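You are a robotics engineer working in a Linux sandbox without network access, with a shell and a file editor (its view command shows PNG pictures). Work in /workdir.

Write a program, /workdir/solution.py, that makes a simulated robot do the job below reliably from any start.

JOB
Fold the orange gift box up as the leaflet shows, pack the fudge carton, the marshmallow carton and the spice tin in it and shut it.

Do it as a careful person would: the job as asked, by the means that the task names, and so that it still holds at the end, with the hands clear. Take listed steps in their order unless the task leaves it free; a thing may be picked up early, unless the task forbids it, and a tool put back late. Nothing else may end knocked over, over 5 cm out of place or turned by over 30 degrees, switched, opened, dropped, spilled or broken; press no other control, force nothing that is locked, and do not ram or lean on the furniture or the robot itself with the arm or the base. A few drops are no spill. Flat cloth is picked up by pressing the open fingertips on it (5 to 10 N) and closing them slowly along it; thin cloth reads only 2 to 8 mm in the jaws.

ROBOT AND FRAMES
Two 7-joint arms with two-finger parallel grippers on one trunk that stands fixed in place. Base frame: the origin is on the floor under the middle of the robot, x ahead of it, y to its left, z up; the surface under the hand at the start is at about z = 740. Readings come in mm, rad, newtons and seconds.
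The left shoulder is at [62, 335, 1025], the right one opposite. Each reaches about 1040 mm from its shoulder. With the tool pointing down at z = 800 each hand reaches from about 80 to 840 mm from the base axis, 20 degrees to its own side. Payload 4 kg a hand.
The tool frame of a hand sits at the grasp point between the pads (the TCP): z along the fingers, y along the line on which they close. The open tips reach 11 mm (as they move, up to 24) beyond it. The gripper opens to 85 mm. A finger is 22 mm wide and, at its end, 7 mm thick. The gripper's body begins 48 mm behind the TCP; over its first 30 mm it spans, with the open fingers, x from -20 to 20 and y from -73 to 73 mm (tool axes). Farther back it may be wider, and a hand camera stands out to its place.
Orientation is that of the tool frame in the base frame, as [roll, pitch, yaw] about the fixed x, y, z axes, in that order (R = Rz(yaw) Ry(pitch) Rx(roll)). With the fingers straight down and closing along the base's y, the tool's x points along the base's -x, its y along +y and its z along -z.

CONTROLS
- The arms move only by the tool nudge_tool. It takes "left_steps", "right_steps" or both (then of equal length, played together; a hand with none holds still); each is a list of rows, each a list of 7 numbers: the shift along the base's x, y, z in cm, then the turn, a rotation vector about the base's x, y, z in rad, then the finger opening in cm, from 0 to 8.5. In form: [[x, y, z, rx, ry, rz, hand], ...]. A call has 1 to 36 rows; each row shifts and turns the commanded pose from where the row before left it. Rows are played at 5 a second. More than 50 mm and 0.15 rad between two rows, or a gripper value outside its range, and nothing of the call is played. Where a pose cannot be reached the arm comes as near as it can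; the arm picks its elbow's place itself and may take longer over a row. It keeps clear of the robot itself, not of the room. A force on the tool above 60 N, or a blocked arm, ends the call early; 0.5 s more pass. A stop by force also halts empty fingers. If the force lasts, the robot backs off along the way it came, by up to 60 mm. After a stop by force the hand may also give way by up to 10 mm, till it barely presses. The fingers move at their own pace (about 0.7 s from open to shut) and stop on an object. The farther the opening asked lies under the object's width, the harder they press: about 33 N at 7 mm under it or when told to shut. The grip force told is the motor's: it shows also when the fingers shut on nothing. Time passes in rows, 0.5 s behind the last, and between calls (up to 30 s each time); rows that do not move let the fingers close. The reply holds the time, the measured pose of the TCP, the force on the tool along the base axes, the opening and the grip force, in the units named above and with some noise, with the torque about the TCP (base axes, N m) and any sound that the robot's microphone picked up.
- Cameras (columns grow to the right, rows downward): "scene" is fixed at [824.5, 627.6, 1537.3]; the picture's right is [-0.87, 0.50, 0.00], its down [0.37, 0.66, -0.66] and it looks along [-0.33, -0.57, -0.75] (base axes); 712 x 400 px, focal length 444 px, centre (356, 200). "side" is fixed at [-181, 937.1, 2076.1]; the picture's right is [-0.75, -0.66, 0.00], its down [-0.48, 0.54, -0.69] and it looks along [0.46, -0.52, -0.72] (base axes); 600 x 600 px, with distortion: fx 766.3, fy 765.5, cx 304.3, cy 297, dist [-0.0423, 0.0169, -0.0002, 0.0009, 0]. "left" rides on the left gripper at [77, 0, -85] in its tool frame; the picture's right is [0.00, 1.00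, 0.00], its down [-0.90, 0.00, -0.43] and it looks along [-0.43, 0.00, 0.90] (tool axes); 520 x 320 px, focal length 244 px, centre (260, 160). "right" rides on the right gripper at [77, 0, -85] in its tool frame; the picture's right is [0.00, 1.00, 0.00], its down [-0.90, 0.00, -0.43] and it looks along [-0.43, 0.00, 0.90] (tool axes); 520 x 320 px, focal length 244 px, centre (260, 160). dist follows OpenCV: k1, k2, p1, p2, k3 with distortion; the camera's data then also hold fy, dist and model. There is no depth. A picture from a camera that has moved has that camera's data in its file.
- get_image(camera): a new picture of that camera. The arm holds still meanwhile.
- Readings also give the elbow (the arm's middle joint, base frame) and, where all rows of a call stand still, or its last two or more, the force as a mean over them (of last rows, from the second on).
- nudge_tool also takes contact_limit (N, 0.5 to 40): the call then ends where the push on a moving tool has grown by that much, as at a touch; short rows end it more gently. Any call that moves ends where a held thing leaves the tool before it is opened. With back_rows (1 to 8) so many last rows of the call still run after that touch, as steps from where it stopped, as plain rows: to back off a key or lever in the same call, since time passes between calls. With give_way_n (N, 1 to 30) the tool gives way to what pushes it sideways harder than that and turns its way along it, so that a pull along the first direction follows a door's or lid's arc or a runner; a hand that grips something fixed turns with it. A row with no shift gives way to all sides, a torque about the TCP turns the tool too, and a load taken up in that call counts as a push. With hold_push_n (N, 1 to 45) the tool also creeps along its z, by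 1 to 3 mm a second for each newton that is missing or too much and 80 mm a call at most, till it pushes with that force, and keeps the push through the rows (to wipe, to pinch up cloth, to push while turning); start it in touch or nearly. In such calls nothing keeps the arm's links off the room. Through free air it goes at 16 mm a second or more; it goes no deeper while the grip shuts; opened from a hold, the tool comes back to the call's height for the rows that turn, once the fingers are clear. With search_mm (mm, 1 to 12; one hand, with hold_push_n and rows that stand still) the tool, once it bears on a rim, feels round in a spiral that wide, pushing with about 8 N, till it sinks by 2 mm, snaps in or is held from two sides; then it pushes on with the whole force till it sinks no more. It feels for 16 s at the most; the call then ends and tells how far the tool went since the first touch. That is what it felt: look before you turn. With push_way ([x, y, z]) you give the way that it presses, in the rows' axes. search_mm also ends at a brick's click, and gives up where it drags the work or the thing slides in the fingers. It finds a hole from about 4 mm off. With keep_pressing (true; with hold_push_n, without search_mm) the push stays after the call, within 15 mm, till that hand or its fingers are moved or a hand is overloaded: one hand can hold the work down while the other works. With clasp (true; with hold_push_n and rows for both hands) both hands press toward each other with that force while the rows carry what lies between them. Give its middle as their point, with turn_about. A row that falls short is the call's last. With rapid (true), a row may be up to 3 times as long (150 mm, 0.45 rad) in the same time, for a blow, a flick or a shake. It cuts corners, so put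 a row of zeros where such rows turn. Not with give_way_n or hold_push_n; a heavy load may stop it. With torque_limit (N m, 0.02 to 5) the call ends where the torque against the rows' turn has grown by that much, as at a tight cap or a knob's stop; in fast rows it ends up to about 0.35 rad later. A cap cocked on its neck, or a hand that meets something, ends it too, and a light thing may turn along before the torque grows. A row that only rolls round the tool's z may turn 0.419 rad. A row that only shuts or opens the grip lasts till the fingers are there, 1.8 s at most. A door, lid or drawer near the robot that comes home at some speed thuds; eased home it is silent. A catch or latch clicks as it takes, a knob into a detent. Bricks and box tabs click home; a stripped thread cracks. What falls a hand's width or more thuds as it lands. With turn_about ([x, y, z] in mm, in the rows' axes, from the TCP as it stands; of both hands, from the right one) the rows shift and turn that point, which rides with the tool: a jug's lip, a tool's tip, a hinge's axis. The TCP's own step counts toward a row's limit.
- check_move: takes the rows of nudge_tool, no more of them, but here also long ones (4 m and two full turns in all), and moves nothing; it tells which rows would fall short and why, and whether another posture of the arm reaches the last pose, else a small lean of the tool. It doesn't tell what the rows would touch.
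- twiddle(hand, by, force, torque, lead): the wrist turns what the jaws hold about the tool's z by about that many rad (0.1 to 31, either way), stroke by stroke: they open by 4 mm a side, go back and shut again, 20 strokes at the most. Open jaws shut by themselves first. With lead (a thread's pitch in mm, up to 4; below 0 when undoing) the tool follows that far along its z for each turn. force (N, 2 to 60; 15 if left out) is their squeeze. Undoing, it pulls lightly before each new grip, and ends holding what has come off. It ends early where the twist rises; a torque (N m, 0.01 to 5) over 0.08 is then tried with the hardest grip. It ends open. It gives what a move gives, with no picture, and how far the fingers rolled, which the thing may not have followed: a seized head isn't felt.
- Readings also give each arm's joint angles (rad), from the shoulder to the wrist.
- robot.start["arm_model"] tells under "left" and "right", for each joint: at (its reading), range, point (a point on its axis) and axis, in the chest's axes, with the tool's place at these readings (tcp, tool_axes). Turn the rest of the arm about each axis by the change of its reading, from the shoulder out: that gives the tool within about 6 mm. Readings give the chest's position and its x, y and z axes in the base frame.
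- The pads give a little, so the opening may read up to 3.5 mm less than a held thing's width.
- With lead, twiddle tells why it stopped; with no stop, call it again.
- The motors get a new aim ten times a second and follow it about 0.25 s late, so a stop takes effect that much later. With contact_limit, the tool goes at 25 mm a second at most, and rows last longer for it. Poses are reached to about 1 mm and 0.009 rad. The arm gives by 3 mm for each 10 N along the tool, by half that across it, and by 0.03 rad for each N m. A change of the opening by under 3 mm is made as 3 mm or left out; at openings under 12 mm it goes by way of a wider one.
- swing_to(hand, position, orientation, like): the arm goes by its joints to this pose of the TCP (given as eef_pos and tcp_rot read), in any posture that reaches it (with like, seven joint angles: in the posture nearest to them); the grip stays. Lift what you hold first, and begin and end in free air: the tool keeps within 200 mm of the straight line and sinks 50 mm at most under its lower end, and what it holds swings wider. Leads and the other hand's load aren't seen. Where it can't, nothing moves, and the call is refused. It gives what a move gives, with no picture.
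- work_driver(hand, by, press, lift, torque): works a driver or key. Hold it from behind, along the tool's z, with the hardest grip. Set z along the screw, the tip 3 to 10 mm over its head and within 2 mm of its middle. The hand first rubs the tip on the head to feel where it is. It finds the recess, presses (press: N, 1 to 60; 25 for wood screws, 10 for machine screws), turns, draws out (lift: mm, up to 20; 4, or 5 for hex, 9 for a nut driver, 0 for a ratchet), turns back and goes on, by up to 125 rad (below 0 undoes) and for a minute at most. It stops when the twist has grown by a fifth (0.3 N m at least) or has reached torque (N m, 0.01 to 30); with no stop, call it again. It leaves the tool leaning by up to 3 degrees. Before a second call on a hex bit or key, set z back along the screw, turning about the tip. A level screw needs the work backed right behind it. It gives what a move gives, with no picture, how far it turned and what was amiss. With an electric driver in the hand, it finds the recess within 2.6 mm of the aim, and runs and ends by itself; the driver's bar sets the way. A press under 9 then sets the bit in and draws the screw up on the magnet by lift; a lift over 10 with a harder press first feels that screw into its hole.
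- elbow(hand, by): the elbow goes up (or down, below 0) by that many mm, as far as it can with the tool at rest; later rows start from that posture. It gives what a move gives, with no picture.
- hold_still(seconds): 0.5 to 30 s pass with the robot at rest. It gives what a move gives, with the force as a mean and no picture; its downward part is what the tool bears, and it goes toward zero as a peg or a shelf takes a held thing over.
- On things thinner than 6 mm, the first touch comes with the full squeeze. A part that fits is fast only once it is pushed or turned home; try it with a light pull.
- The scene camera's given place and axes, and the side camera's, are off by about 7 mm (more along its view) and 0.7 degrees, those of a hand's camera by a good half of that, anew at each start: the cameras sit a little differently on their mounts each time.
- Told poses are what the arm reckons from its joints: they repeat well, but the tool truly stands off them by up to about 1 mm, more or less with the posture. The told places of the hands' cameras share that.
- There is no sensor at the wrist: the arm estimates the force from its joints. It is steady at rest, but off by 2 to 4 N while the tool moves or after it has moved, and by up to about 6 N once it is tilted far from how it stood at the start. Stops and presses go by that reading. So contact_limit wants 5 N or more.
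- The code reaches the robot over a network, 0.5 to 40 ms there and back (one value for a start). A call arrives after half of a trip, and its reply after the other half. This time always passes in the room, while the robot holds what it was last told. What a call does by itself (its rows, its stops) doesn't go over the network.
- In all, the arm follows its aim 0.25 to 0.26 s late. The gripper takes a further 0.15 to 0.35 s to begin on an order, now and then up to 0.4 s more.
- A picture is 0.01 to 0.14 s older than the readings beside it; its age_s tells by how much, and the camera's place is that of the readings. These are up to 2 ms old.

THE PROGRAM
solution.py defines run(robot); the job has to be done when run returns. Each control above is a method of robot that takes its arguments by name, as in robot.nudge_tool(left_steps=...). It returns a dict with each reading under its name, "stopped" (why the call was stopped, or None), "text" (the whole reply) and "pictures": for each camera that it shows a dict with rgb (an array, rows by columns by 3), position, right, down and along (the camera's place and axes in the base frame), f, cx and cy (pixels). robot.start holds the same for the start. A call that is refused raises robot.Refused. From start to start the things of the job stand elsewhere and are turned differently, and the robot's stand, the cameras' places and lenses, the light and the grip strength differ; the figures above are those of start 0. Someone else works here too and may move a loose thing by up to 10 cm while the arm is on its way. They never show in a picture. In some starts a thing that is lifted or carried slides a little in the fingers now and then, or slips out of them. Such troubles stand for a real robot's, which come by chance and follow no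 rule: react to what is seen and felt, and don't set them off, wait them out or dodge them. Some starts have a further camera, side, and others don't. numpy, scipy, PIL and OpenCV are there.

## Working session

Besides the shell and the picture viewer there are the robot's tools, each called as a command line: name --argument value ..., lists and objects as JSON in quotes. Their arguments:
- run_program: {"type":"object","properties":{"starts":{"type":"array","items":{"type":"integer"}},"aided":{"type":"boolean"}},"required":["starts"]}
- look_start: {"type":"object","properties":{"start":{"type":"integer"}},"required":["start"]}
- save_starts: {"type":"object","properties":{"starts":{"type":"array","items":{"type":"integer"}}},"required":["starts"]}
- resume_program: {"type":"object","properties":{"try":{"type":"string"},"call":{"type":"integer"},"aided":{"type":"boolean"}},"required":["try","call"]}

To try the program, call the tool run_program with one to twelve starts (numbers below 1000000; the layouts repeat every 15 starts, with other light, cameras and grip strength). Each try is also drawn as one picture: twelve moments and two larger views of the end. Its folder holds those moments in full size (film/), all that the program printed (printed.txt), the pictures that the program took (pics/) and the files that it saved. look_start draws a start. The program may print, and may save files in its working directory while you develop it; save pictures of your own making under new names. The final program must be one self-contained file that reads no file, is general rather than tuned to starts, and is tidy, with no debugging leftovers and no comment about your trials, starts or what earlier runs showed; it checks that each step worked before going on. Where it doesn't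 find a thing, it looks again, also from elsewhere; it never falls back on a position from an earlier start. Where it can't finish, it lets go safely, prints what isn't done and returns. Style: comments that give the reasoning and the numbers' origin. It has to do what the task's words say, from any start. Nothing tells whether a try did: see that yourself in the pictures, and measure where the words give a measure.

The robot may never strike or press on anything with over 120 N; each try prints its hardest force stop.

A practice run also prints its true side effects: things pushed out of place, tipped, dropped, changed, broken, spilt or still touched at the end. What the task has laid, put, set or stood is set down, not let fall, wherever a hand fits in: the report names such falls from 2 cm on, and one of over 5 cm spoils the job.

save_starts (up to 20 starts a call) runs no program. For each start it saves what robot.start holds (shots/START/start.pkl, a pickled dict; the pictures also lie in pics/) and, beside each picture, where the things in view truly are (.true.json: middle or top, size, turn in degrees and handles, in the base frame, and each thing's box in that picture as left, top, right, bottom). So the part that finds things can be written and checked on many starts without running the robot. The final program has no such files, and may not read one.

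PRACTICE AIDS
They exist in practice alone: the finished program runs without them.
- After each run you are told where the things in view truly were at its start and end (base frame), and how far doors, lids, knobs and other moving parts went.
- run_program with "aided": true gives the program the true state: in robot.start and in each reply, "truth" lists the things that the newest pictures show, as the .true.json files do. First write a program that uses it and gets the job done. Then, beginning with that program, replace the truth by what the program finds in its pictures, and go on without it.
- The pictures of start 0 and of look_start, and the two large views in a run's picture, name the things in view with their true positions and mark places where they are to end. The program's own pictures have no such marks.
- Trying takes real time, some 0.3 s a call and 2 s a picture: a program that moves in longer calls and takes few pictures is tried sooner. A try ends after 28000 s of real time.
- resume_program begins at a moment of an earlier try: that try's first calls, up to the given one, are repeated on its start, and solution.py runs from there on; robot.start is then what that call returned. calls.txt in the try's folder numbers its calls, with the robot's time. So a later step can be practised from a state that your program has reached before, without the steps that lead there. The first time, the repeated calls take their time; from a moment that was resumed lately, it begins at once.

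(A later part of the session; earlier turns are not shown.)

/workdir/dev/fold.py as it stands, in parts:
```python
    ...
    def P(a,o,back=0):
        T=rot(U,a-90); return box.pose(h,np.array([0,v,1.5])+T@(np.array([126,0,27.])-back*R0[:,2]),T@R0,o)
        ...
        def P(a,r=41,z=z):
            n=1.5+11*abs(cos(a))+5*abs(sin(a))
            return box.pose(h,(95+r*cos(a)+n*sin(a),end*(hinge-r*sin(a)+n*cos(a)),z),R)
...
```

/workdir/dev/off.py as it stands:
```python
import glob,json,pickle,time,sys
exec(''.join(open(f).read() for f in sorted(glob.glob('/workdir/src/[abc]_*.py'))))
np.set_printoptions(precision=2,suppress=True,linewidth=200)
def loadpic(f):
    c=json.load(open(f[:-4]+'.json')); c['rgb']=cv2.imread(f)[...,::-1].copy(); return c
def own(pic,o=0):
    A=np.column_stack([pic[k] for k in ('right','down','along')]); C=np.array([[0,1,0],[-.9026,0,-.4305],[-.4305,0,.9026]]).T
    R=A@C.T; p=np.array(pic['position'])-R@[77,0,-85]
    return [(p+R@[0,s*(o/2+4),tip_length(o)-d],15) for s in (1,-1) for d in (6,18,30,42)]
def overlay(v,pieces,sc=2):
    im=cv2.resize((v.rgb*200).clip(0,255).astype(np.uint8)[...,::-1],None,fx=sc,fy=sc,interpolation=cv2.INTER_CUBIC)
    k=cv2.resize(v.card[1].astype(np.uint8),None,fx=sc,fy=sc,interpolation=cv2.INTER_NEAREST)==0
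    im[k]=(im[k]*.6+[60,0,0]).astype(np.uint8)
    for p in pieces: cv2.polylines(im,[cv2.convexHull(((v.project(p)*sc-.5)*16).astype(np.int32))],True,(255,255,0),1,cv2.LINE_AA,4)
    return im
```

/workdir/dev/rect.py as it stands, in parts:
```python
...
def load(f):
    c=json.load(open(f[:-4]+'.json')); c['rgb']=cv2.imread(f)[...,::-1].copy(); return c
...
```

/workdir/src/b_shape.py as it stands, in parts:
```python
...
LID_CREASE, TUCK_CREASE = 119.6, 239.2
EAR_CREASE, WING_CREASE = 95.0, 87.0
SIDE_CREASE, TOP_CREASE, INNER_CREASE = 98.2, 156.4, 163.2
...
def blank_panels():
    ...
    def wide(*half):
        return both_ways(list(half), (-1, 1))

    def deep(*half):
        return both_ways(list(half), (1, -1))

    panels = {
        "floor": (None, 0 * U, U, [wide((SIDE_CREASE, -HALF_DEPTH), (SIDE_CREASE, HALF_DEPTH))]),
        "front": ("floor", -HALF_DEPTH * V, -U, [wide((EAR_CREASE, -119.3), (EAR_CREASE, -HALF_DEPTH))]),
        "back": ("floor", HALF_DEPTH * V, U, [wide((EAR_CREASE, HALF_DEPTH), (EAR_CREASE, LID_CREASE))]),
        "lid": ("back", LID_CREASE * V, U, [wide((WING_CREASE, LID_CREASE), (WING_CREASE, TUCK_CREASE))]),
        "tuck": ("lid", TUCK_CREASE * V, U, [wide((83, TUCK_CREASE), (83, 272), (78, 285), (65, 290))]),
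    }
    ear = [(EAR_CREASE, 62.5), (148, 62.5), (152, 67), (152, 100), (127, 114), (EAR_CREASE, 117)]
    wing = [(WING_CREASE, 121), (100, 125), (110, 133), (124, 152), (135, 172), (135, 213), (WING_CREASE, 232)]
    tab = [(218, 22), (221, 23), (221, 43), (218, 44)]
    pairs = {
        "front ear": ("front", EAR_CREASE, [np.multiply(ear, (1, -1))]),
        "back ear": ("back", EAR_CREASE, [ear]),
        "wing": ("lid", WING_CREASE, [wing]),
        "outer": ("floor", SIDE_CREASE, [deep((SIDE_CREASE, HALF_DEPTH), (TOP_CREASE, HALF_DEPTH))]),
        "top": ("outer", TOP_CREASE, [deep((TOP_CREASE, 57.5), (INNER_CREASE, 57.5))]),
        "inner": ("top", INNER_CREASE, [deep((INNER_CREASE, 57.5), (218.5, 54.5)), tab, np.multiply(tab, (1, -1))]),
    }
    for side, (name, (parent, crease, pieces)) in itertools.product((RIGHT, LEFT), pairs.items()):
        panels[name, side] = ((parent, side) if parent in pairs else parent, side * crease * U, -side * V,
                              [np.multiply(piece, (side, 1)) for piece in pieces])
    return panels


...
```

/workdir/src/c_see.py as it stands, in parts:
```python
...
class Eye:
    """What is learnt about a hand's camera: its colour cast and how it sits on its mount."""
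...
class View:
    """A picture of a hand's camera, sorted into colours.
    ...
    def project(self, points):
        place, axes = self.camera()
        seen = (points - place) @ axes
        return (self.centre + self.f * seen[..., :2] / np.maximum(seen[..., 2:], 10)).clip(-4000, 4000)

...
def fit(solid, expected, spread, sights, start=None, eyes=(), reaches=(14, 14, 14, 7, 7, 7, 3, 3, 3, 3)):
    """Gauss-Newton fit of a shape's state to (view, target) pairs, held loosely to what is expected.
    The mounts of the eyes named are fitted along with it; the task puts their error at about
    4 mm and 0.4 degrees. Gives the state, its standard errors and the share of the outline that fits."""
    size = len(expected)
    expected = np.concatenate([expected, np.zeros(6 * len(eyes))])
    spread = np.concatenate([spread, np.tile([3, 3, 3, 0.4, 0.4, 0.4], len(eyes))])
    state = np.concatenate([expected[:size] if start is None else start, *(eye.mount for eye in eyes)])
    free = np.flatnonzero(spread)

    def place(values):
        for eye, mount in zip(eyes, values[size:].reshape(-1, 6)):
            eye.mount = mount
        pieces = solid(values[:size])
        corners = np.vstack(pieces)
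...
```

View /workdir/tmp_a.png

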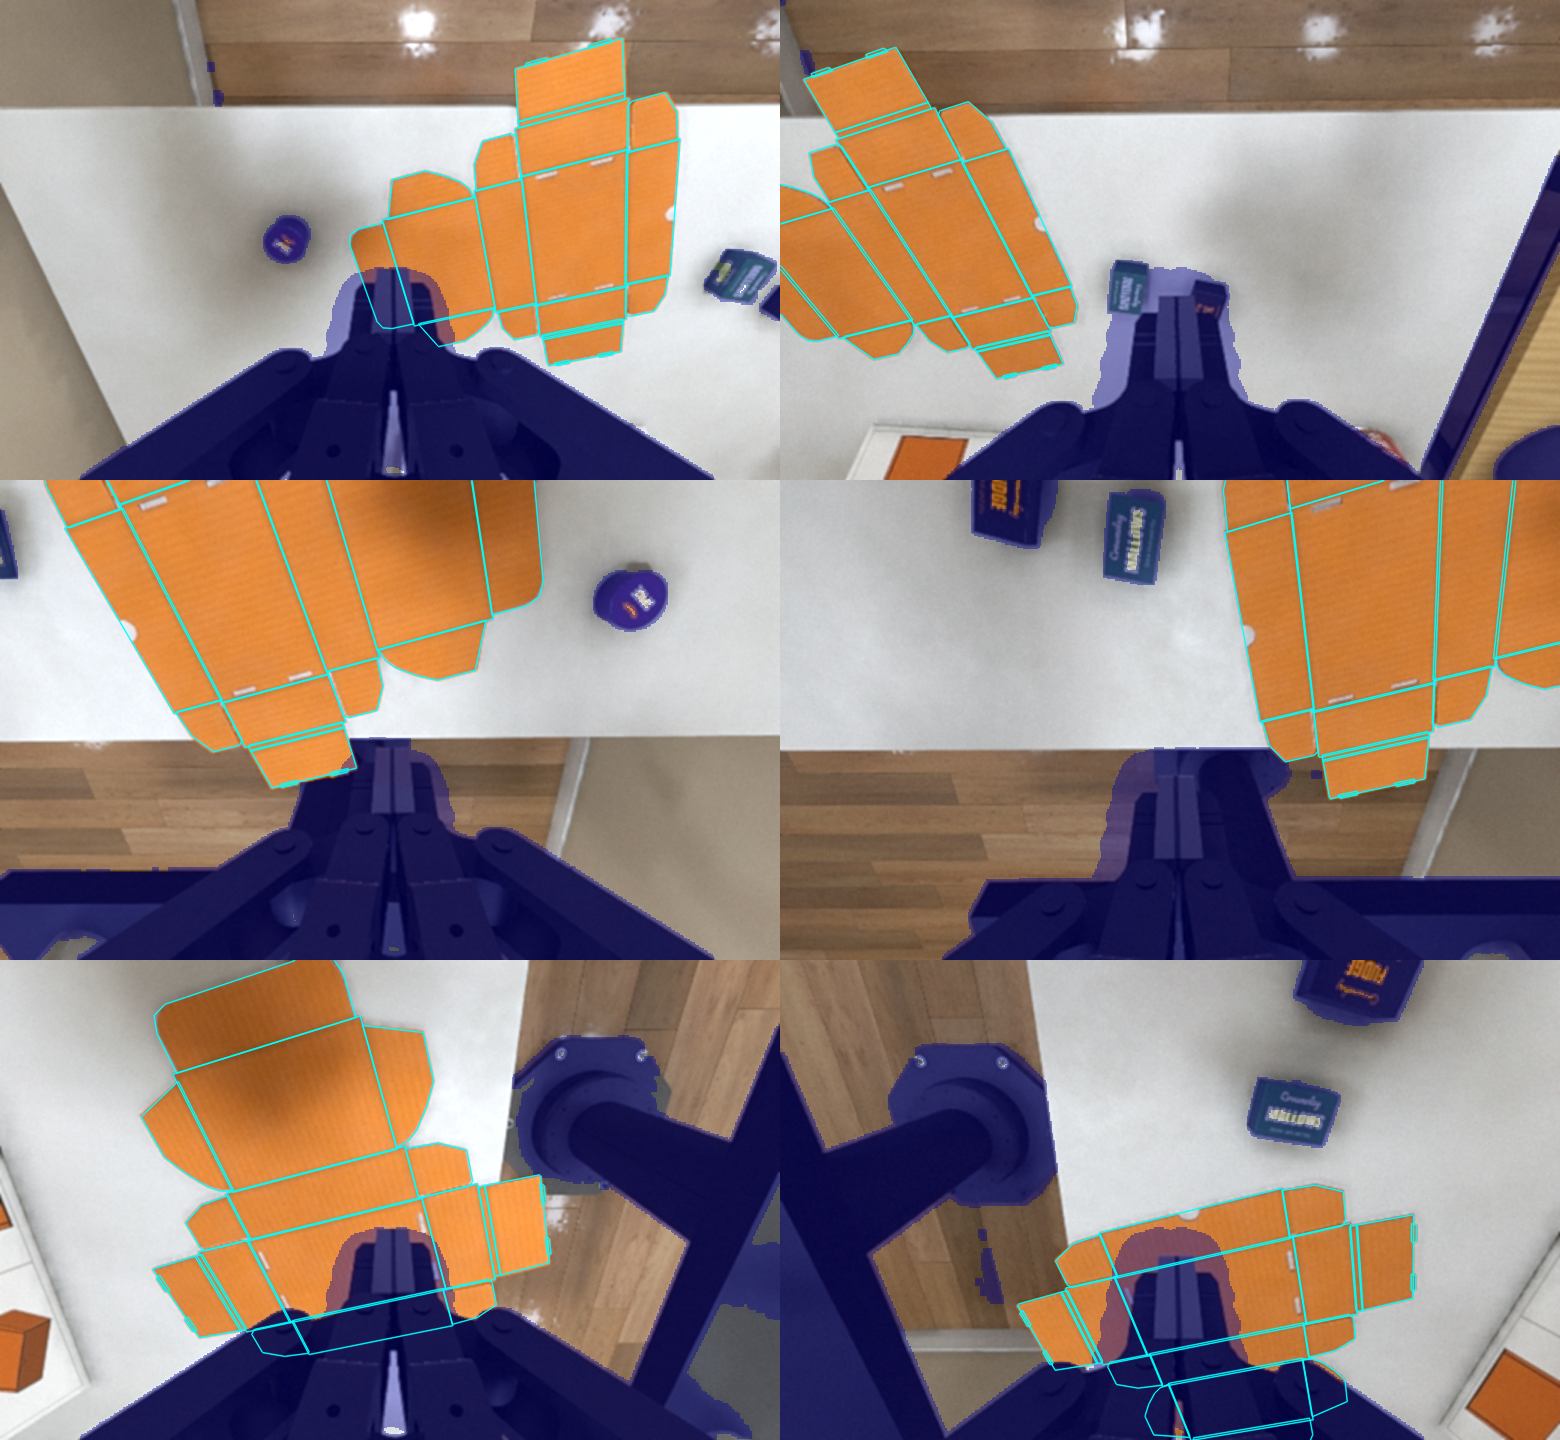

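```bash
cd /workdir; cat > dev/t2.py <<'E'
exec(open('/workdir/dev/off.py').read())
im=np.load('/tmp/avg.npy').astype(np.float32); im=((im+im[:,::-1])/2).astype(np.uint8)   # columns: u=-240+.5c ; mirrored about u=-0.25
S=2; im=cv2.resize(im[:,440:],None,fx=S,fy=S,interpolation=cv2.INTER_CUBIC)
def px(u,v): return ((u+20.25+.25)*2*S-.5,(310.25-v)*2*S-.5)
for k,p in PANELS.items():
    for q in p[3]: cv2.polylines(im,[(np.array([px(*a) for a in q])*16).astype(np.int32)],True,(255,255,0),1,cv2.LINE_AA,4)
cv2.imwrite('tmp_a.png',np.rot90(im,-1))
# subpixel edges
a=np.load('/tmp/avg.npy').astype(np.float32)[...,0]; a=(a+a[:,::-1])/2
def cross(p,d,L=8):
    t=np.arange(-L,L,.1); P=np.array(p)+t[:,None]*np.array(d); s=cv2.remap(a,((P[:,0]+240.25-.5)*2+.5).astype(np.float32)[None],((310-P[:,1])*2).astype(np.float32)[None],1)[0]
    m=(s-s[:15].mean())/(s[-10:].mean()-s[:15].mean()); return (np.array(p)+(L-m.sum()*.1)*np.array(d)).round(1)
for p,d in [((50,-119),(0,-1)),((80,-119),(0,-1)),((40,290),(0,1)),((83,255),(1,0)),((83,265),(1,0)),((135,180),(1,0)),((135,205),(1,0)),((152,75),(1,0)),((152,92),(1,0)),((152,-75),(1,0)),((152,-92),(1,0)),((218,0),(1,0)),((221,33),(1,0)),((170,57),(0,1)),((205,55),(0,1)),((170,-57),(0,-1)),((205,-55),(0,-1)),((110,223),(0,1)),((125,217),(0,1)),((110,-115),(0,-1)),((140,-107),(0,-1)),((140,107),(0,1)),((122,114),(0,1)),((128,160),(1,0)),((117,142),(1,0))]: print(p,cross(p,d))
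E
python3 dev/t2.py
```

```text
(50, -119) [  50.  -119.8]
(80, -119) [  80.  -119.8]
(40, 290) [ 40.  291.1]
(83, 255) [ 82.5 255. ]
(83, 265) [ 82.6 265. ]
(135, 180) [135.9 180. ]
(135, 205) [136.1 205. ]
(152, 75) [152.3  75. ]
(152, 92) [152.3  92. ]
(152, -75) [152.3 -75. ]
(152, -92) [152.6 -92. ]
(218, 0) [219.3   0. ]
(221, 33) [222.3  33. ]
(170, 57) [170.   58.2]
(205, 55) [205.   56.5]
(170, -57) [170.  -58.5]
(205, -55) [205.  -56.4]
(110, 223) [110.  224.7]
(125, 217) [125.  219.3]
(110, -115) [ 110. -117.]
(140, -107) [ 140.  -108.4]
(140, 107) [140.  108.1]
(122, 114) [122.  115.6]
(128, 160) [129.2 160. ]
(117, 142) [117.5 142. ]
```

View /workdir/tmp_a.png

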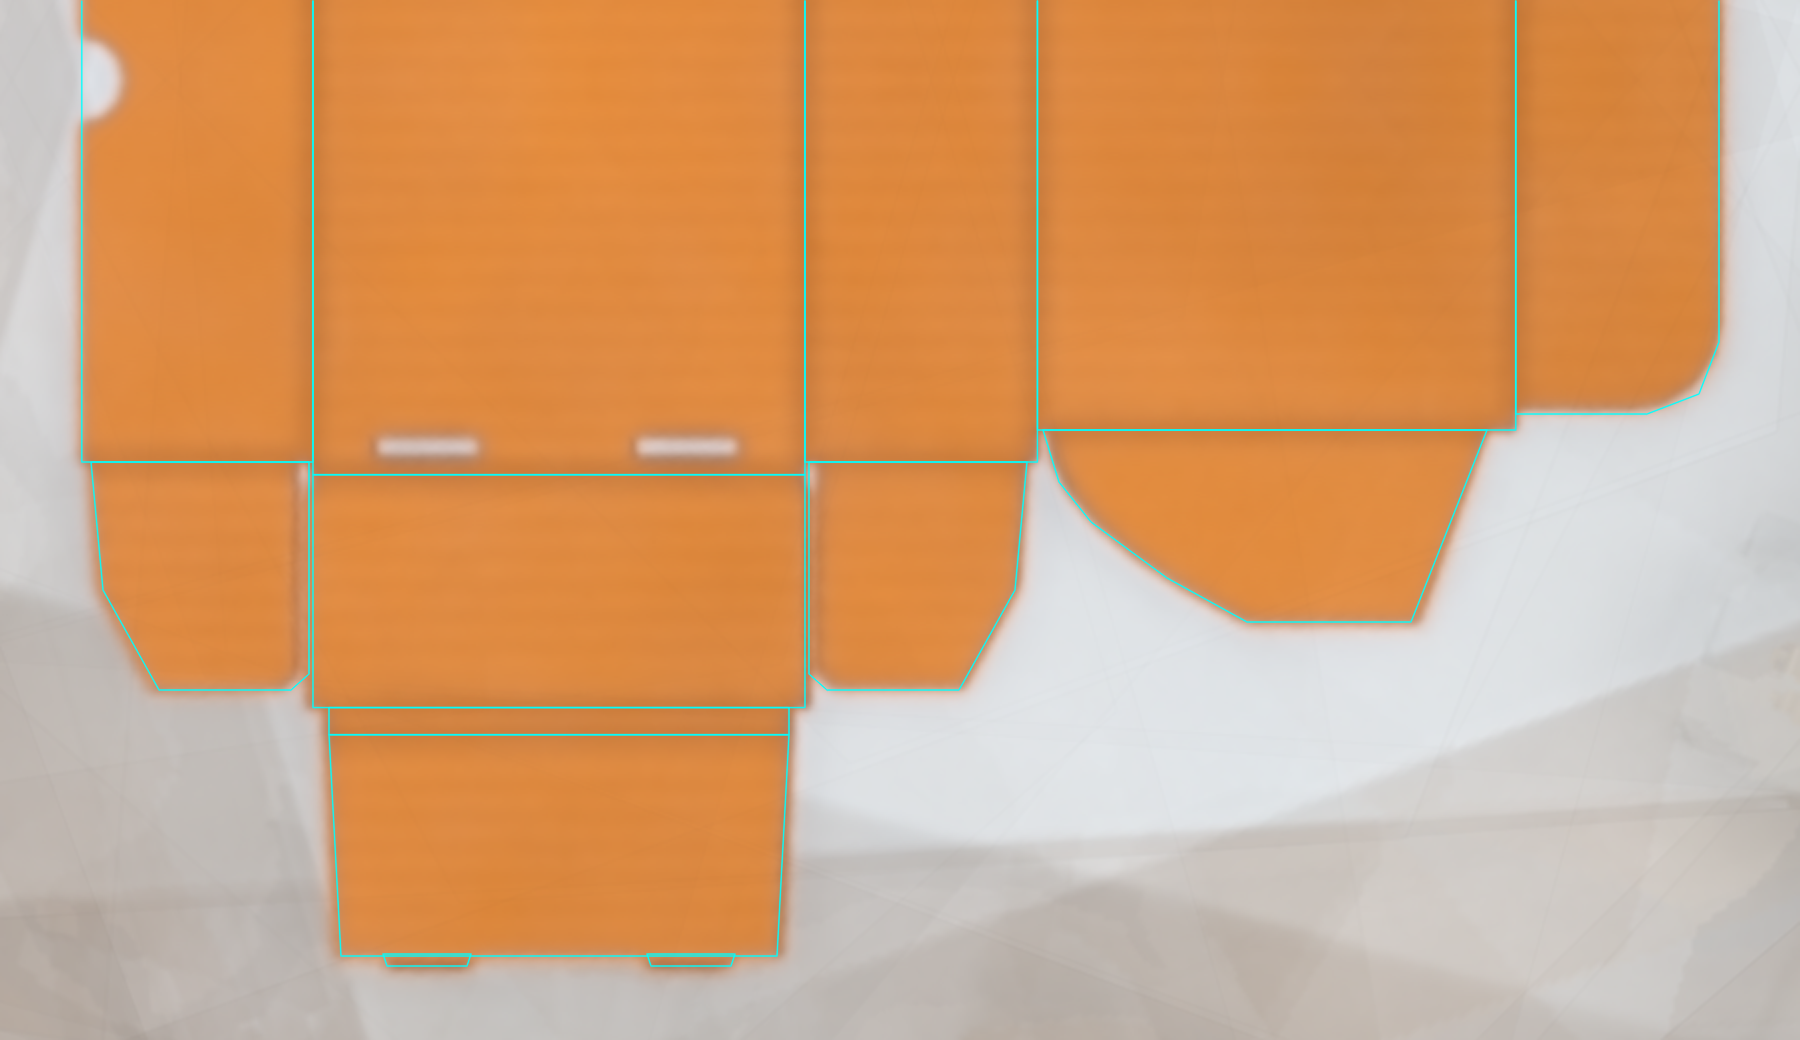

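```bash
cd /workdir; python3 - <<'E'
s=open('src/b_shape.py').read()
s=s.replace("wide((83, TUCK_CREASE), (83, 272), (78, 285), (65, 290))","wide((82, TUCK_CREASE), (82, 272), (77, 285), (64, 290.5))")
s=s.replace("[(EAR_CREASE, 62.5), (148, 62.5), (152, 67), (152, 100), (127, 114), (EAR_CREASE, 117)]","[(EAR_CREASE, 64), (148, 64), (151.8, 68), (151.8, 101), (127, 114.7), (EAR_CREASE, 117.5)]")
s=s.replace("[(WING_CREASE, 121), (100, 125), (110, 133), (124, 152), (135, 172), (135, 213), (WING_CREASE, 232)]","[(WING_CREASE, 121), (100, 125.5), (110, 133), (124, 151.5), (135.4, 172), (135.4, 215), (WING_CREASE, 232.5)]")
s=s.replace("[(218, 22), (221, 23), (221, 43), (218, 44)]","[(218, 22), (221.6, 23), (221.6, 43), (218, 44)]")
s=s.replace("(TOP_CREASE, 57.5), (INNER_CREASE, 57.5)","(TOP_CREASE, 58), (INNER_CREASE, 58)").replace("(INNER_CREASE, 57.5), (218.5, 54.5)","(INNER_CREASE, 58), (218.8, 55.2)")
open('src/b_shape.py','w').write(s)
s=open('src/c_see.py').read()
s=s.replace("[3, 3, 3, 0.4, 0.4, 0.4]","[3, 3, 5, 0.3, 0.3, 0.3]")
open('src/c_see.py','w').write(s)
E
python3 dev/t1.py; cat > dev/t3.py <<'E'
exec(open('/workdir/dev/off.py').read())
ims=[]
for f in ['runs/038_start27/pics/009_right.png','runs/038_start27/pics/012_right.png','runs/036_start4/pics/246_left.png','shots/9/pics/000_scene.png']:
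    p=loadpic(f); v=View(p,Eye()); im=cv2.resize((p['rgb']/255.)**.6*255,None,fx=1.5,fy=1.5).astype(np.uint8)[...,::-1].copy()
    for x,z,c in ((160,740,(0,255,255)),(180,740,(0,255,0)),(160,900,(255,0,255)),(180,700,(255,255,0))):
        P=np.array([[x,y,z] for y in range(-450,451,50)],float); d=(P-v.told_place)@v.told_axes[:,2]
        for q in v.project(P[d>50]): cv2.circle(im,(int(q[0]*1.5),int(q[1]*1.5)),2,c,-1)
    ims.append(im[:480,-780:])
cv2.imwrite('tmp_a.png',np.vstack([np.hstack(ims[:2]),np.hstack(ims[2:])]))
E
python3 dev/t3.py; python3 -c "
import pickle,numpy as np
d=pickle.load(open('/workdir/shots/4/start.pkl','rb'));print(np.round(d['arm_model']['left']['point']),np.round(d['arm_model']['left']['axis'],2)[:2])"
```

```text
runs/038_start23 [605.0, -31.0, 741.0] -73.0 [605.35 -31.19 -73.41] [0.14 0.14 0.04] 0.98 [array([-3.66, -3.  , -4.69, -0.26, -0.1 , -0.13]), array([ 1.72,  1.29, -2.14, -0.23,  0.16, -0.16])] 0.2908468246459961 0.5683534145355225
runs/038_start24 [539.0, -79.0, 741.0] 4.0 [539.78 -77.84   3.87] [0.16 0.12 0.04] 0.98 [array([ 3.63, -2.45,  4.86, -0.08, -0.29, -0.07]), array([ 0.65,  1.36,  5.18, -0.04,  0.12, -0.6 ])] 0.2598252296447754 0.5226016044616699
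runs/038_start25 [528.0, -129.0, 741.0] 20.0 [ 528.85 -129.77   20.27] [0.15 0.12 0.04] 0.99 [array([ 0.67,  1.76,  7.28, -0.29,  0.04, -0.1 ]), array([-2.34,  3.49, -1.87, -0.35,  0.2 ,  0.27])] 0.2586503028869629 0.5328047275543213
runs/038_start27 [599.0, -17.0, 741.0] -165.0 [ 597.68  -16.58 -164.85] [0.17 0.14 0.05] 0.97 [array([-1.5 , -4.41,  7.19,  0.15, -0.15,  0.14]), array([-0.71,  2.6 , -4.39, -0.42, -0.03, -0.08])] 0.270219087600708 0.5423009395599365
[[  60.  330. -128.]
 [  58.  335.    0.]
 [ 119.  373.  198.]
 [ 180.  401.  397.]
 [ 335.  264.  375.]
 [ 416.  196.  363.]
 [ 416.  196.  196.]] [[ 0.    0.   -1.  ]
 [-0.45  0.89  0.  ]]
```

View /workdir/tmp_a.png

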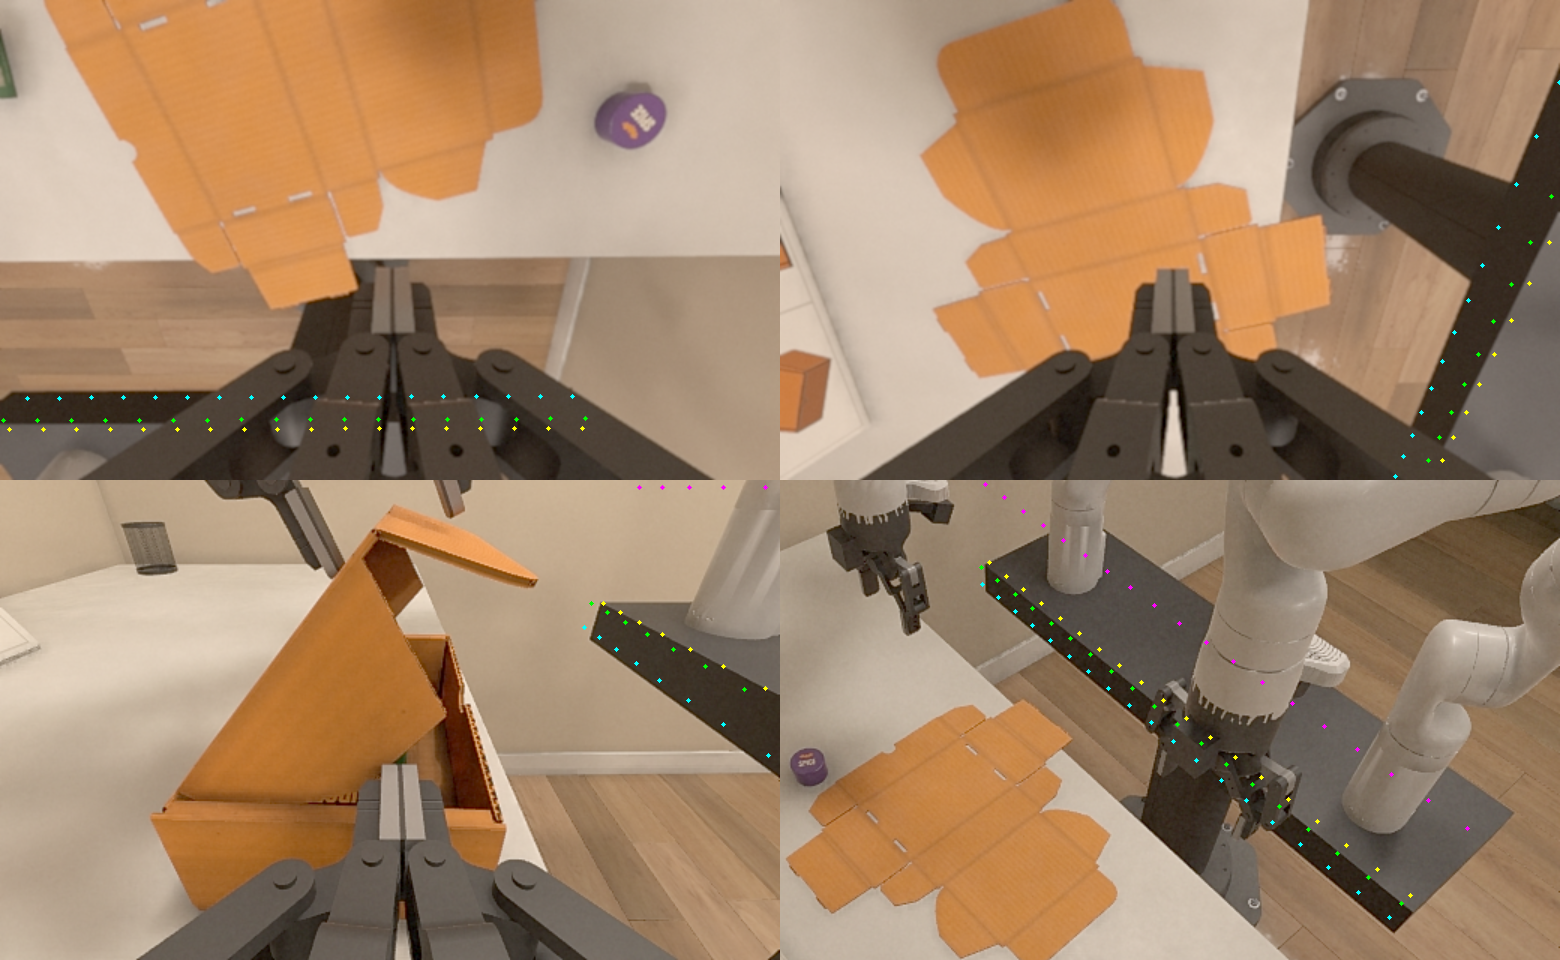

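```bash
cd /workdir; for r in 016 031; do echo == $r; grep -v TEXT runs/${r}_start4/printed.txt | sed -E 's/ j7 [-0-9.]+//g; s/\.0,/,/g; s/ +/ /g; s/t=[0-9.]+ //' | paste -sd' ' | sed 's/ #/\n#/g' | cut -c1-250; done
```

```text
== 016
#0 resumed box [459, -30, 742.0] -90.0 0 | l e[0. 0. 0.] F[-1.7 2.2 0.5] o85.2 | r e[0. 0. 0.] F[-0.7 1.3 -1. ] o0.0  
#1 beside wing box [459, -30, 742.0] -90.0 0 | l e[-0.2 0.3 0.4] F[-0.6 0.3 1.3] o55.5 | r e[-0.5 1.2 -0.7] F[-1.6 3.1 -1.2] o0.0  bw=-0 fw=72 lbe=0 lfe=-0 low=0 lwrbe=0 rfe=0 riw=0 rlw=0 row=0 rwt=0
#2 tilted box [458, -30, 746.0] -90.0 13 | l e[ 0.2 -0.6 5.4] F[-3.5 -2.6 8.7] o56.5 | r e[-0.6 1. -0.3] F[-2.4 2.8 -1. ] o0.0  bw=-1 fw=72 lbe=0 lfe=-0 low=0 rbe=0 rfe=0 riw=-0 rlw=0 row=0 rwt=-0
#3 under box [458, -30, 746.0] -89.0 13 | l e[ 0.3 -0.4 5.5] F[-3.3 -2.9 9. ] o56.5 | r e[ 0. 1.2 -0.6] F[-1.2 2.7 -1.7] o0.0  bw=-1 fw=72 low=0 lid=-0 rbe=0 rfe=0 riw=-0 rlw=0 row=0 rwt=-0 tf=-0
#5 held box [459, -30, 741.0] -89.0 0 | l e[ 1.1 3.6 13.1] F[-4.2 -2.5 20.2] o58.0 | r e[-1. 1.1 -0.7] F[-4. 3.2 -2.4] o0.0  bw=12 fw=72 low=0 lid=6 rbe=0 rfe=0 riw=-0 rlw=13 row=0 rwt=-0 tf=-0
#6 half box [459, -30, 742.0] -88.0 1 | l e[ 1. 5.7 12.9] F[-4.8 0.6 19.5] o58.5 | r e[ 1.4 1.2 -0.8] F[-1.6 3.8 -4.6] o0.0  bw=38 fw=72 low=0 lid=9 rbe=0 rfe=0 riw=-0 rlw=26 row=0 rwt=-0 tf=-0
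#8 up box [457, -29, 743.0] -89.0 4 | l e[ 1.4 6.2 13.1] F[-5.3 -0.2 19. ] o58.8 | r e[ 4.8 4.3 -2.2] F[ 4. 7.5 -6.8] o0.0  bw=74 fw=72 low=0 lid=8 rbe=0 rfe=0 riw=-0 rlw=24 row=0 rwt=-0 tf=-0
#11 released box [456, -29, 741.0] -89.0 0 | l e[ 1.6 3.7 12.2] F[-4.5 0.5 19.2] o58.5 | r e[-1. 1.1 -0.8] F[-1.5 2.8 -1.3] o0.0  bw=35 fw=72 lfe=-0 low=0 lid=1 rbe=0 rfe=0 riw=-0 rlw=11 row=0 rwt=-0
#13 at ear box [456, -29, 741.0] -89.0 0 | l e[ 1.7 3.6 12.2] F[-4.2 0.6 19. ] o58.5 | r e[-0.2 2. 1.9] F[-0.8 3.6 2.3] o45.5  bw=35 fw=72 lfe=-0 low=0 lid=1 rbe=0 rfe=0 riw=-0 rlw=11 row=0 rwt=-0
#14 pinched box [456, -29, 741.0] -89.0 0 | l e[ 1.7 3.7 12.2] F[-4.3 0.7 18.9] o58.5 | r e[-0.2 -0.2 -0.9] F[ 0.4 -1.1 0.2] o2.8  bw=46 fw=72 lfe=-0 low=0 lid=0 rbe=-0 rfe=0 riw=-0 rlw=11 row=0 rwt=-0
#15 free box [460, -27, 742.0] -90.0 0 | l e[-0.3 -0.4 0.4] F[-0.8 -1.7 0.3] o0.0 | r e[-0.8 1.5 -0.6] F[-1.4 2.2 -0.6] o2.8  bw=47 lfe=-0 liw=0 lwt=-0 lid=0 rbe=-0 rfe=0 riw=-0 rlw=11 row=0 rwt=-0
#16 over box [455, -31, 742.0] -89.0 0 | l e[ 0.2 -0.1 0.4] F[-0.2 -0.4 0.7] o0.0 | r e[ 0.4 1.2 -0.6] F[-2.7 1.7 3.3] o2.8  bw=134 liw=0 llw=0 lwlid=0 rbe=-0 rfe=0 riw=-0 rlw=11 row=0 rwt=0
#20 back box [460, -26, 743.0] -90.0 2 | l e[ 0.2 -0. 0.3] F[-0.2 -0.4 0.5] o0.0 | r e[-0.9 1.2 -0.7] F[-2.2 -0.1 -1.4] o3.2  bw=76 lfe=-0 liw=0 lwlid=0 rbe=-1 rfe=0 riw=-0 rlw=11 row=1 rwt=0
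#22 let go box [461, -26, 741.0] -90.0 0 | l e[0.4 0.2 0.4] F[-0. -0.7 0.2] o0.0 | r e[-0.5 1.5 0.2] F[-1.4 2.6 -1.7] o34.8  lfe=-0 liw=0 llw=0 lwlid=0 rbe=-1 rfe=0 riw=-0 rlw=11 row=1 rwt=0
== 031
#0 resumed box [462, -27, 741.0] -90.0 0 | l e[ 0. 0.6 10.1] F[-4.6 -3.6 24. ] o0.0 | r e[0. 0. 0.] F[-1.7 2.3 -1.2] o0.0  
#1 on ears box [462, -27, 741.0] -90.0 0 | l e[0.2 1.8 4. ] F[-2.1 0.1 7.2] o86.8 | r e[ 0.1 -0. 0.2] F[-1.5 2.3 -0.7] o0.0  bw=74 fw=68 lbe=90 lfe=92 liw=1 llw=0 low=49 lwrbe=87 rfe=91 riw=1 row=49 rwt=1
#2 side a box [462, -27, 742.0] -90.0 0 | l e[0.5 1.8 2.6] F[-1.4 0. 6. ] o87.2 | r e[-0.4 -0.2 -0.1] F[-1.4 3.8 -1.4] o46.0  lbe=91 lfe=92 liw=1 low=49 lwrbe=90 rfe=91 riw=2 rlw=22 row=90 rwt=3
#4 ears down box [462, -26, 742.0] -90.0 0 | l e[1.1 1.9 6.5] F[-3.8 1.2 15.2] o29.5 | r e[ 0.1 -0.4 0.2] F[-1.4 3.8 -1.4] o45.5  lbe=90 lfe=92 liw=1 low=49 lwrbe=90 rfe=91 riw=3 rlw=9 row=88 rwt=3
#5 side b box [463, -26, 741.0] -90.0 0 | l e[1.2 1.4 6.2] F[-2.8 0.7 14.1] o29.5 | r e[1.3 0.7 0.7] F[1.5 2. 0.7] o43.2  lbe=90 lfe=92 liw=1 low=49 lwrbe=90 rfe=91 riw=14 rlw=12 row=90 rwt=46
#6 side c box [463, -26, 741.0] -90.0 0 | l e[1.1 0.7 5.7] F[-3.5 -0.7 14.7] o29.5 | r e[0.1 0.4 1.9] F[0.5 1.7 3.1] o40.5  lbe=90 lfe=92 liw=1 low=49 lwrbe=90 rfe=91 riw=22 rlw=15 row=90 rwt=69
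#7 side d box [464, -26, 741.0] -90.0 0 | l e[1.3 0.6 5.2] F[-3.6 -1.7 15.1] o29.5 | r e[ 0.7 -0.5 2.9] F[ 2.3 -1.2 3.6] o34.8  lbe=90 lfe=92 liw=1 low=49 lwrbe=90 rfe=91 riw=53 rlw=16 row=90 rwt=70
#8 side e box [464, -26, 741.0] -89.0 0 | l e[1.5 1.3 5. ] F[-3.2 -0.1 14.6] o29.5 | r e[-0.4 -0.1 1.7] F[-1.2 -0.3 2.7] o31.2  lbe=91 lfe=92 liw=1 llw=-1 low=49 lwrbe=90 rfe=91 riw=86 row=90 rwt=69
#9 left ears box [464, -26, 741.0] -89.0 0 | l e[ 0.9 -0.7 -1.5] F[-0.8 0.5 -0.6] o26.8 | r e[ 0.4 -0.1 0.3] F[-2.1 0.9 0.5] o31.2  bw=82 lfe=89 liw=1 llw=-1 lwrbe=89 rfe=90 riw=86 rlw=16 row=89 rwt=70
#10 squeezed box [465, -16, 742.0] -90.0 0 | l e[ 0.7 -0.6 -1.4] F[-0.9 0.6 -0.4] o26.8 | r e[ 0.6 -0.3 0.3] F[-1.8 1.3 -1. ] o9.2  lbe=88 lfe=89 liw=1 llw=-1 lwrbe=90 rfe=90 riw=111 rlw=16 row=90 rwt=69
#11 squeezed box [465, -16, 742.0] -90.0 0 | l e[ 0.7 -0.6 -1.4] F[-0.9 0.5 -0.7] o26.8 | r e[ 0.6 -0.3 0.4] F[-1.7 1.3 -0.9] o9.2  lbe=88 lfe=89 liw=1 llw=-1 lwrbe=90 rfe=90 riw=111 rlw=16 row=90 rwt=69
#12 carried box [537, -30, 742.0] -90.0 0 | l e[ 0.8 -0.5 -1.4] F[-1. 0.7 -0.8] o26.8 | r e[ 0.1 -0.1 -0.1] F[-0.5 1.1 -0.2] o9.2  bw=83 fw=83 lfe=89 liw=1 lwrbe=90 rfe=90 riw=111 rlw=16 row=90 rwt=69
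#13 on fold box [537, -31, 742.0] -90.0 0 | l e[ 1.7 -0.4 8.6] F[-3. -2.7 16.6] o0.0 | r e[ 0.7 0.2 -0.1] F[-0.6 2.6 -0.1] o9.2  bw=83 fw=83 lfe=89 lid=-1 rbe=90 rfe=90 riw=111 rlw=16 row=90 rwtf=-0
#14 loose box [537, -31, 742.0] -90.0 0 | l e[ 1.8 -0.4 8.4] F[-2.6 -2.5 16.3] o0.0 | r e[ 0.6 -0.1 0.1] F[-0.9 1.7 0. ] o16.0  bw=83 fw=83 lfe=89 lid=-1 rbe=90 rfe=90 riw=108 rlw=16 row=90 rwtf=-0
#15 press 51 box [537, -31, 742.0] -90.0 0 | l e[ 2.2 -0.5 12.3] F[-2.7 -2.5 22.3] o0.0 | r e[ 0.6 -0.1 0.1] F[-1. 1.7 0. ] o16.0  bw=84 fw=84 lbe=88 lfe=89 lid=-1 rbe=90 rfe=90 riw=102 rlw=16 row=90 rwt=77
#16 press 46 box [537, -31, 742.0] -90.0 0 | l e[ 2.3 -0.5 15.7] F[-3.4 -3.6 25.4] o0.0 | r e[ 0.6 -0.1 0.1] F[-0.9 1.8 0. ] o16.0  bw=86 fw=86 lfe=89 lid=-1 rbe=90 rfe=90 riw=90 rlw=16 row=90 rwtf=-0
#17 press 41 box [537, -31, 743.0] -90.0 1 | l e[ 3.5 -0.5 19.6] F[-1.9 -4.8 31.2] o0.0 | r e[ 0.5 -0.3 0.2] F[-1.1 1.7 0.1] o16.0  bw=86 fw=87 lfe=89 lid=-1 rbe=90 rfe=90 riw=86 rlw=16 row=90 rwtf=-0
#20 first done box [539, -31, 742.0] -90.0 0 | l e[ 0.7 -1.1 -1.1] F[-0.5 -1.1 3. ] o0.0 | r e[ 0.6 0.1 -0.1] F[ 0. 1.5 -0.7] o9.5  bw=87 fw=87 lfe=89 lid=-1 rbe=90 rfe=90 riw=87 rlw=16 row=90 rwtf=-0
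#22 side a box [539, -30, 742.0] -90.0 0 | l e[ 0.3 -1. -0.7] F[-2.1 -1. 2.2] o45.5 | r e[ 0.6 0.2 -0.1] F[-0.5 1. -1.5] o9.2  lbe=90 lfe=90 liw=2 llw=-1 low=90 lwrbe=90 rfe=90 riw=87 row=90 rwt=93
#23 side b box [539, -31, 742.0] -90.0 0 | l e[-0.3 -0.8 -0.5] F[-4.3 -0.1 3.4] o42.8 | r e[ 1.6 -0. 0. ] F[ 2.1 1.5 -1.7] o9.2  lbe=90 lfe=90 liw=11 llw=-1 low=90 lwrbe=90 rfe=90 riw=87 row=90 rwt=93
#24 side c box [540, -30, 742.0] -90.0 0 | l e[ 1. -0.8 -0.6] F[-2.6 -1.7 4.5] o40.0 | r e[ 0.1 0.4 -0.3] F[ 0.1 1.7 -1.3] o9.2  lbe=90 lfe=90 liw=9 llw=-1 low=90 lwrbe=90 rfe=90 riw=87 row=90 rwt=93
#26 side d box [541, -30, 742.0] -91.0 0 | l e[ 0.5 -0.4 -0. ] F[-1.7 -0.3 4.4] o37.2 | r e[ 0.3 0.4 -0.1] F[ 0.7 0.6 -0.4] o9.2  lbe=90 lfe=90 liw=20 llw=-1 low=90 lwrbe=90 rfe=90 riw=87 row=90 rwt=93
#27 side e box [540, -29, 742.0] -90.0 0 | l e[-0.2 -0.2 -1. ] F[-1.5 1.5 2.8] o32.8 | r e[-0.3 0. -0.1] F[-1.1 2. 1. ] o9.5  bw=87 lbe=90 lfe=90 liw=54 low=90 lwrbe=90 rfe=90 riw=87 row=90 rwt=93
#29 unpinched box [540, -30, 741.0] -90.0 0 | l e[-0.2 0. -1.6] F[-2. 1. 0.7] o31.2 | r e[ 0.5 -0.3 0.2] F[-0.4 0.4 -0.6] o32.0  bw=87 lbe=90 lfe=90 liw=56 low=90 lwrbe=90 riw=87 rlw=16 row=90 rwt=92
#30 squeezed box [540, -41, 741.0] -90.0 0 | l e[-0.2 0.4 0.4] F[-1.1 0.9 2.9] o9.2 | r e[ 0.2 -0.2 -0.3] F[-0.4 0.6 -0.5] o32.0  lbe=90 lfe=90 liw=109 low=90 lwlid=-1 rbe=90 riw=87 rlw=16 row=90 rwt=92
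#31 squeezed box [540, -41, 741.0] -90.0 0 | l e[-0.2 0.4 0.4] F[-1.1 0.5 2.8] o9.2 | r e[ 0.2 -0.2 -0.2] F[-0.4 0.6 -0.4] o32.0  lbe=90 lfe=90 liw=109 low=90 lwlid=-1 rbe=90 riw=87 rlw=16 row=90 rwt=92
#32 on fold box [540, -41, 742.0] -90.0 0 | l e[-0.3 0.3 0.3] F[-2.4 0.7 3.8] o9.2 | r e[-0.8 -0.3 8.3] F[-1.5 0.3 11.4] o0.0  bw=87 fw=87 lbe=90 lfe=90 liw=108 llw=-1 low=90 lwlid=-1 riw=87 rwt=92
#33 loose box [540, -41, 741.0] -90.0 0 | l e[-0.1 -0.1 -1.7] F[-1.5 -0.6 -0.8] o16.0 | r e[-0.7 0. 6.6] F[-1.2 1.1 9.3] o0.0  bw=89 fw=89 lbe=90 lfe=90 liw=93 llw=-1 low=90 lwlid=-1 riw=88 rwt=92
#34 press 51 box [540, -41, 742.0] -90.0 1 | l e[-0.1 0. -1.3] F[-1.6 -0.6 -0.9] o16.0 | r e[-1.5 -0.2 10.3] F[-0.7 -0.3 15.9] o0.0  bw=89 fw=89 lbe=90 lfe=90 liw=86 llw=-1 low=90 lwlid=-1 riw=88 rwt=92
#35 press 46 box [540, -41, 743.0] -90.0 1 | l e[-0.1 -0.1 -1.2] F[-1.5 -0.7 -0.8] o16.0 | r e[-2.4 -0.1 14.9] F[-0.4 -1.6 23.4] o0.0  bw=89 fw=89 lbe=90 lfe=90 liw=86 llw=-1 low=90 lwlid=-1 riw=88 rwt=92
#36 press 41 box [540, -41, 743.0] -90.0 1 | l e[-0.2 -0.2 -1.2] F[-1.5 -0.3 -0.7] o16.0 | r e[-3. -0.1 19.6] F[-0.2 -1.5 29.6] o0.0  bw=89 fw=89 lbe=90 lfe=90 liw=86 llw=-1 low=90 lwlid=-1 riw=88 rwt=92
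#38 second done box [541, -42, 742.0] -91.0 0 | l e[-0.1 0.2 -1.6] F[-1.5 -0.4 0.7] o16.0 | r e[ 0.2 -0.1 1.5] F[-2. 2.8 -0.8] o0.0  bw=89 fw=89 lbe=90 lfe=90 liw=86 llw=-1 low=90 lwlid=-1 rwt=92 tf=-0
```

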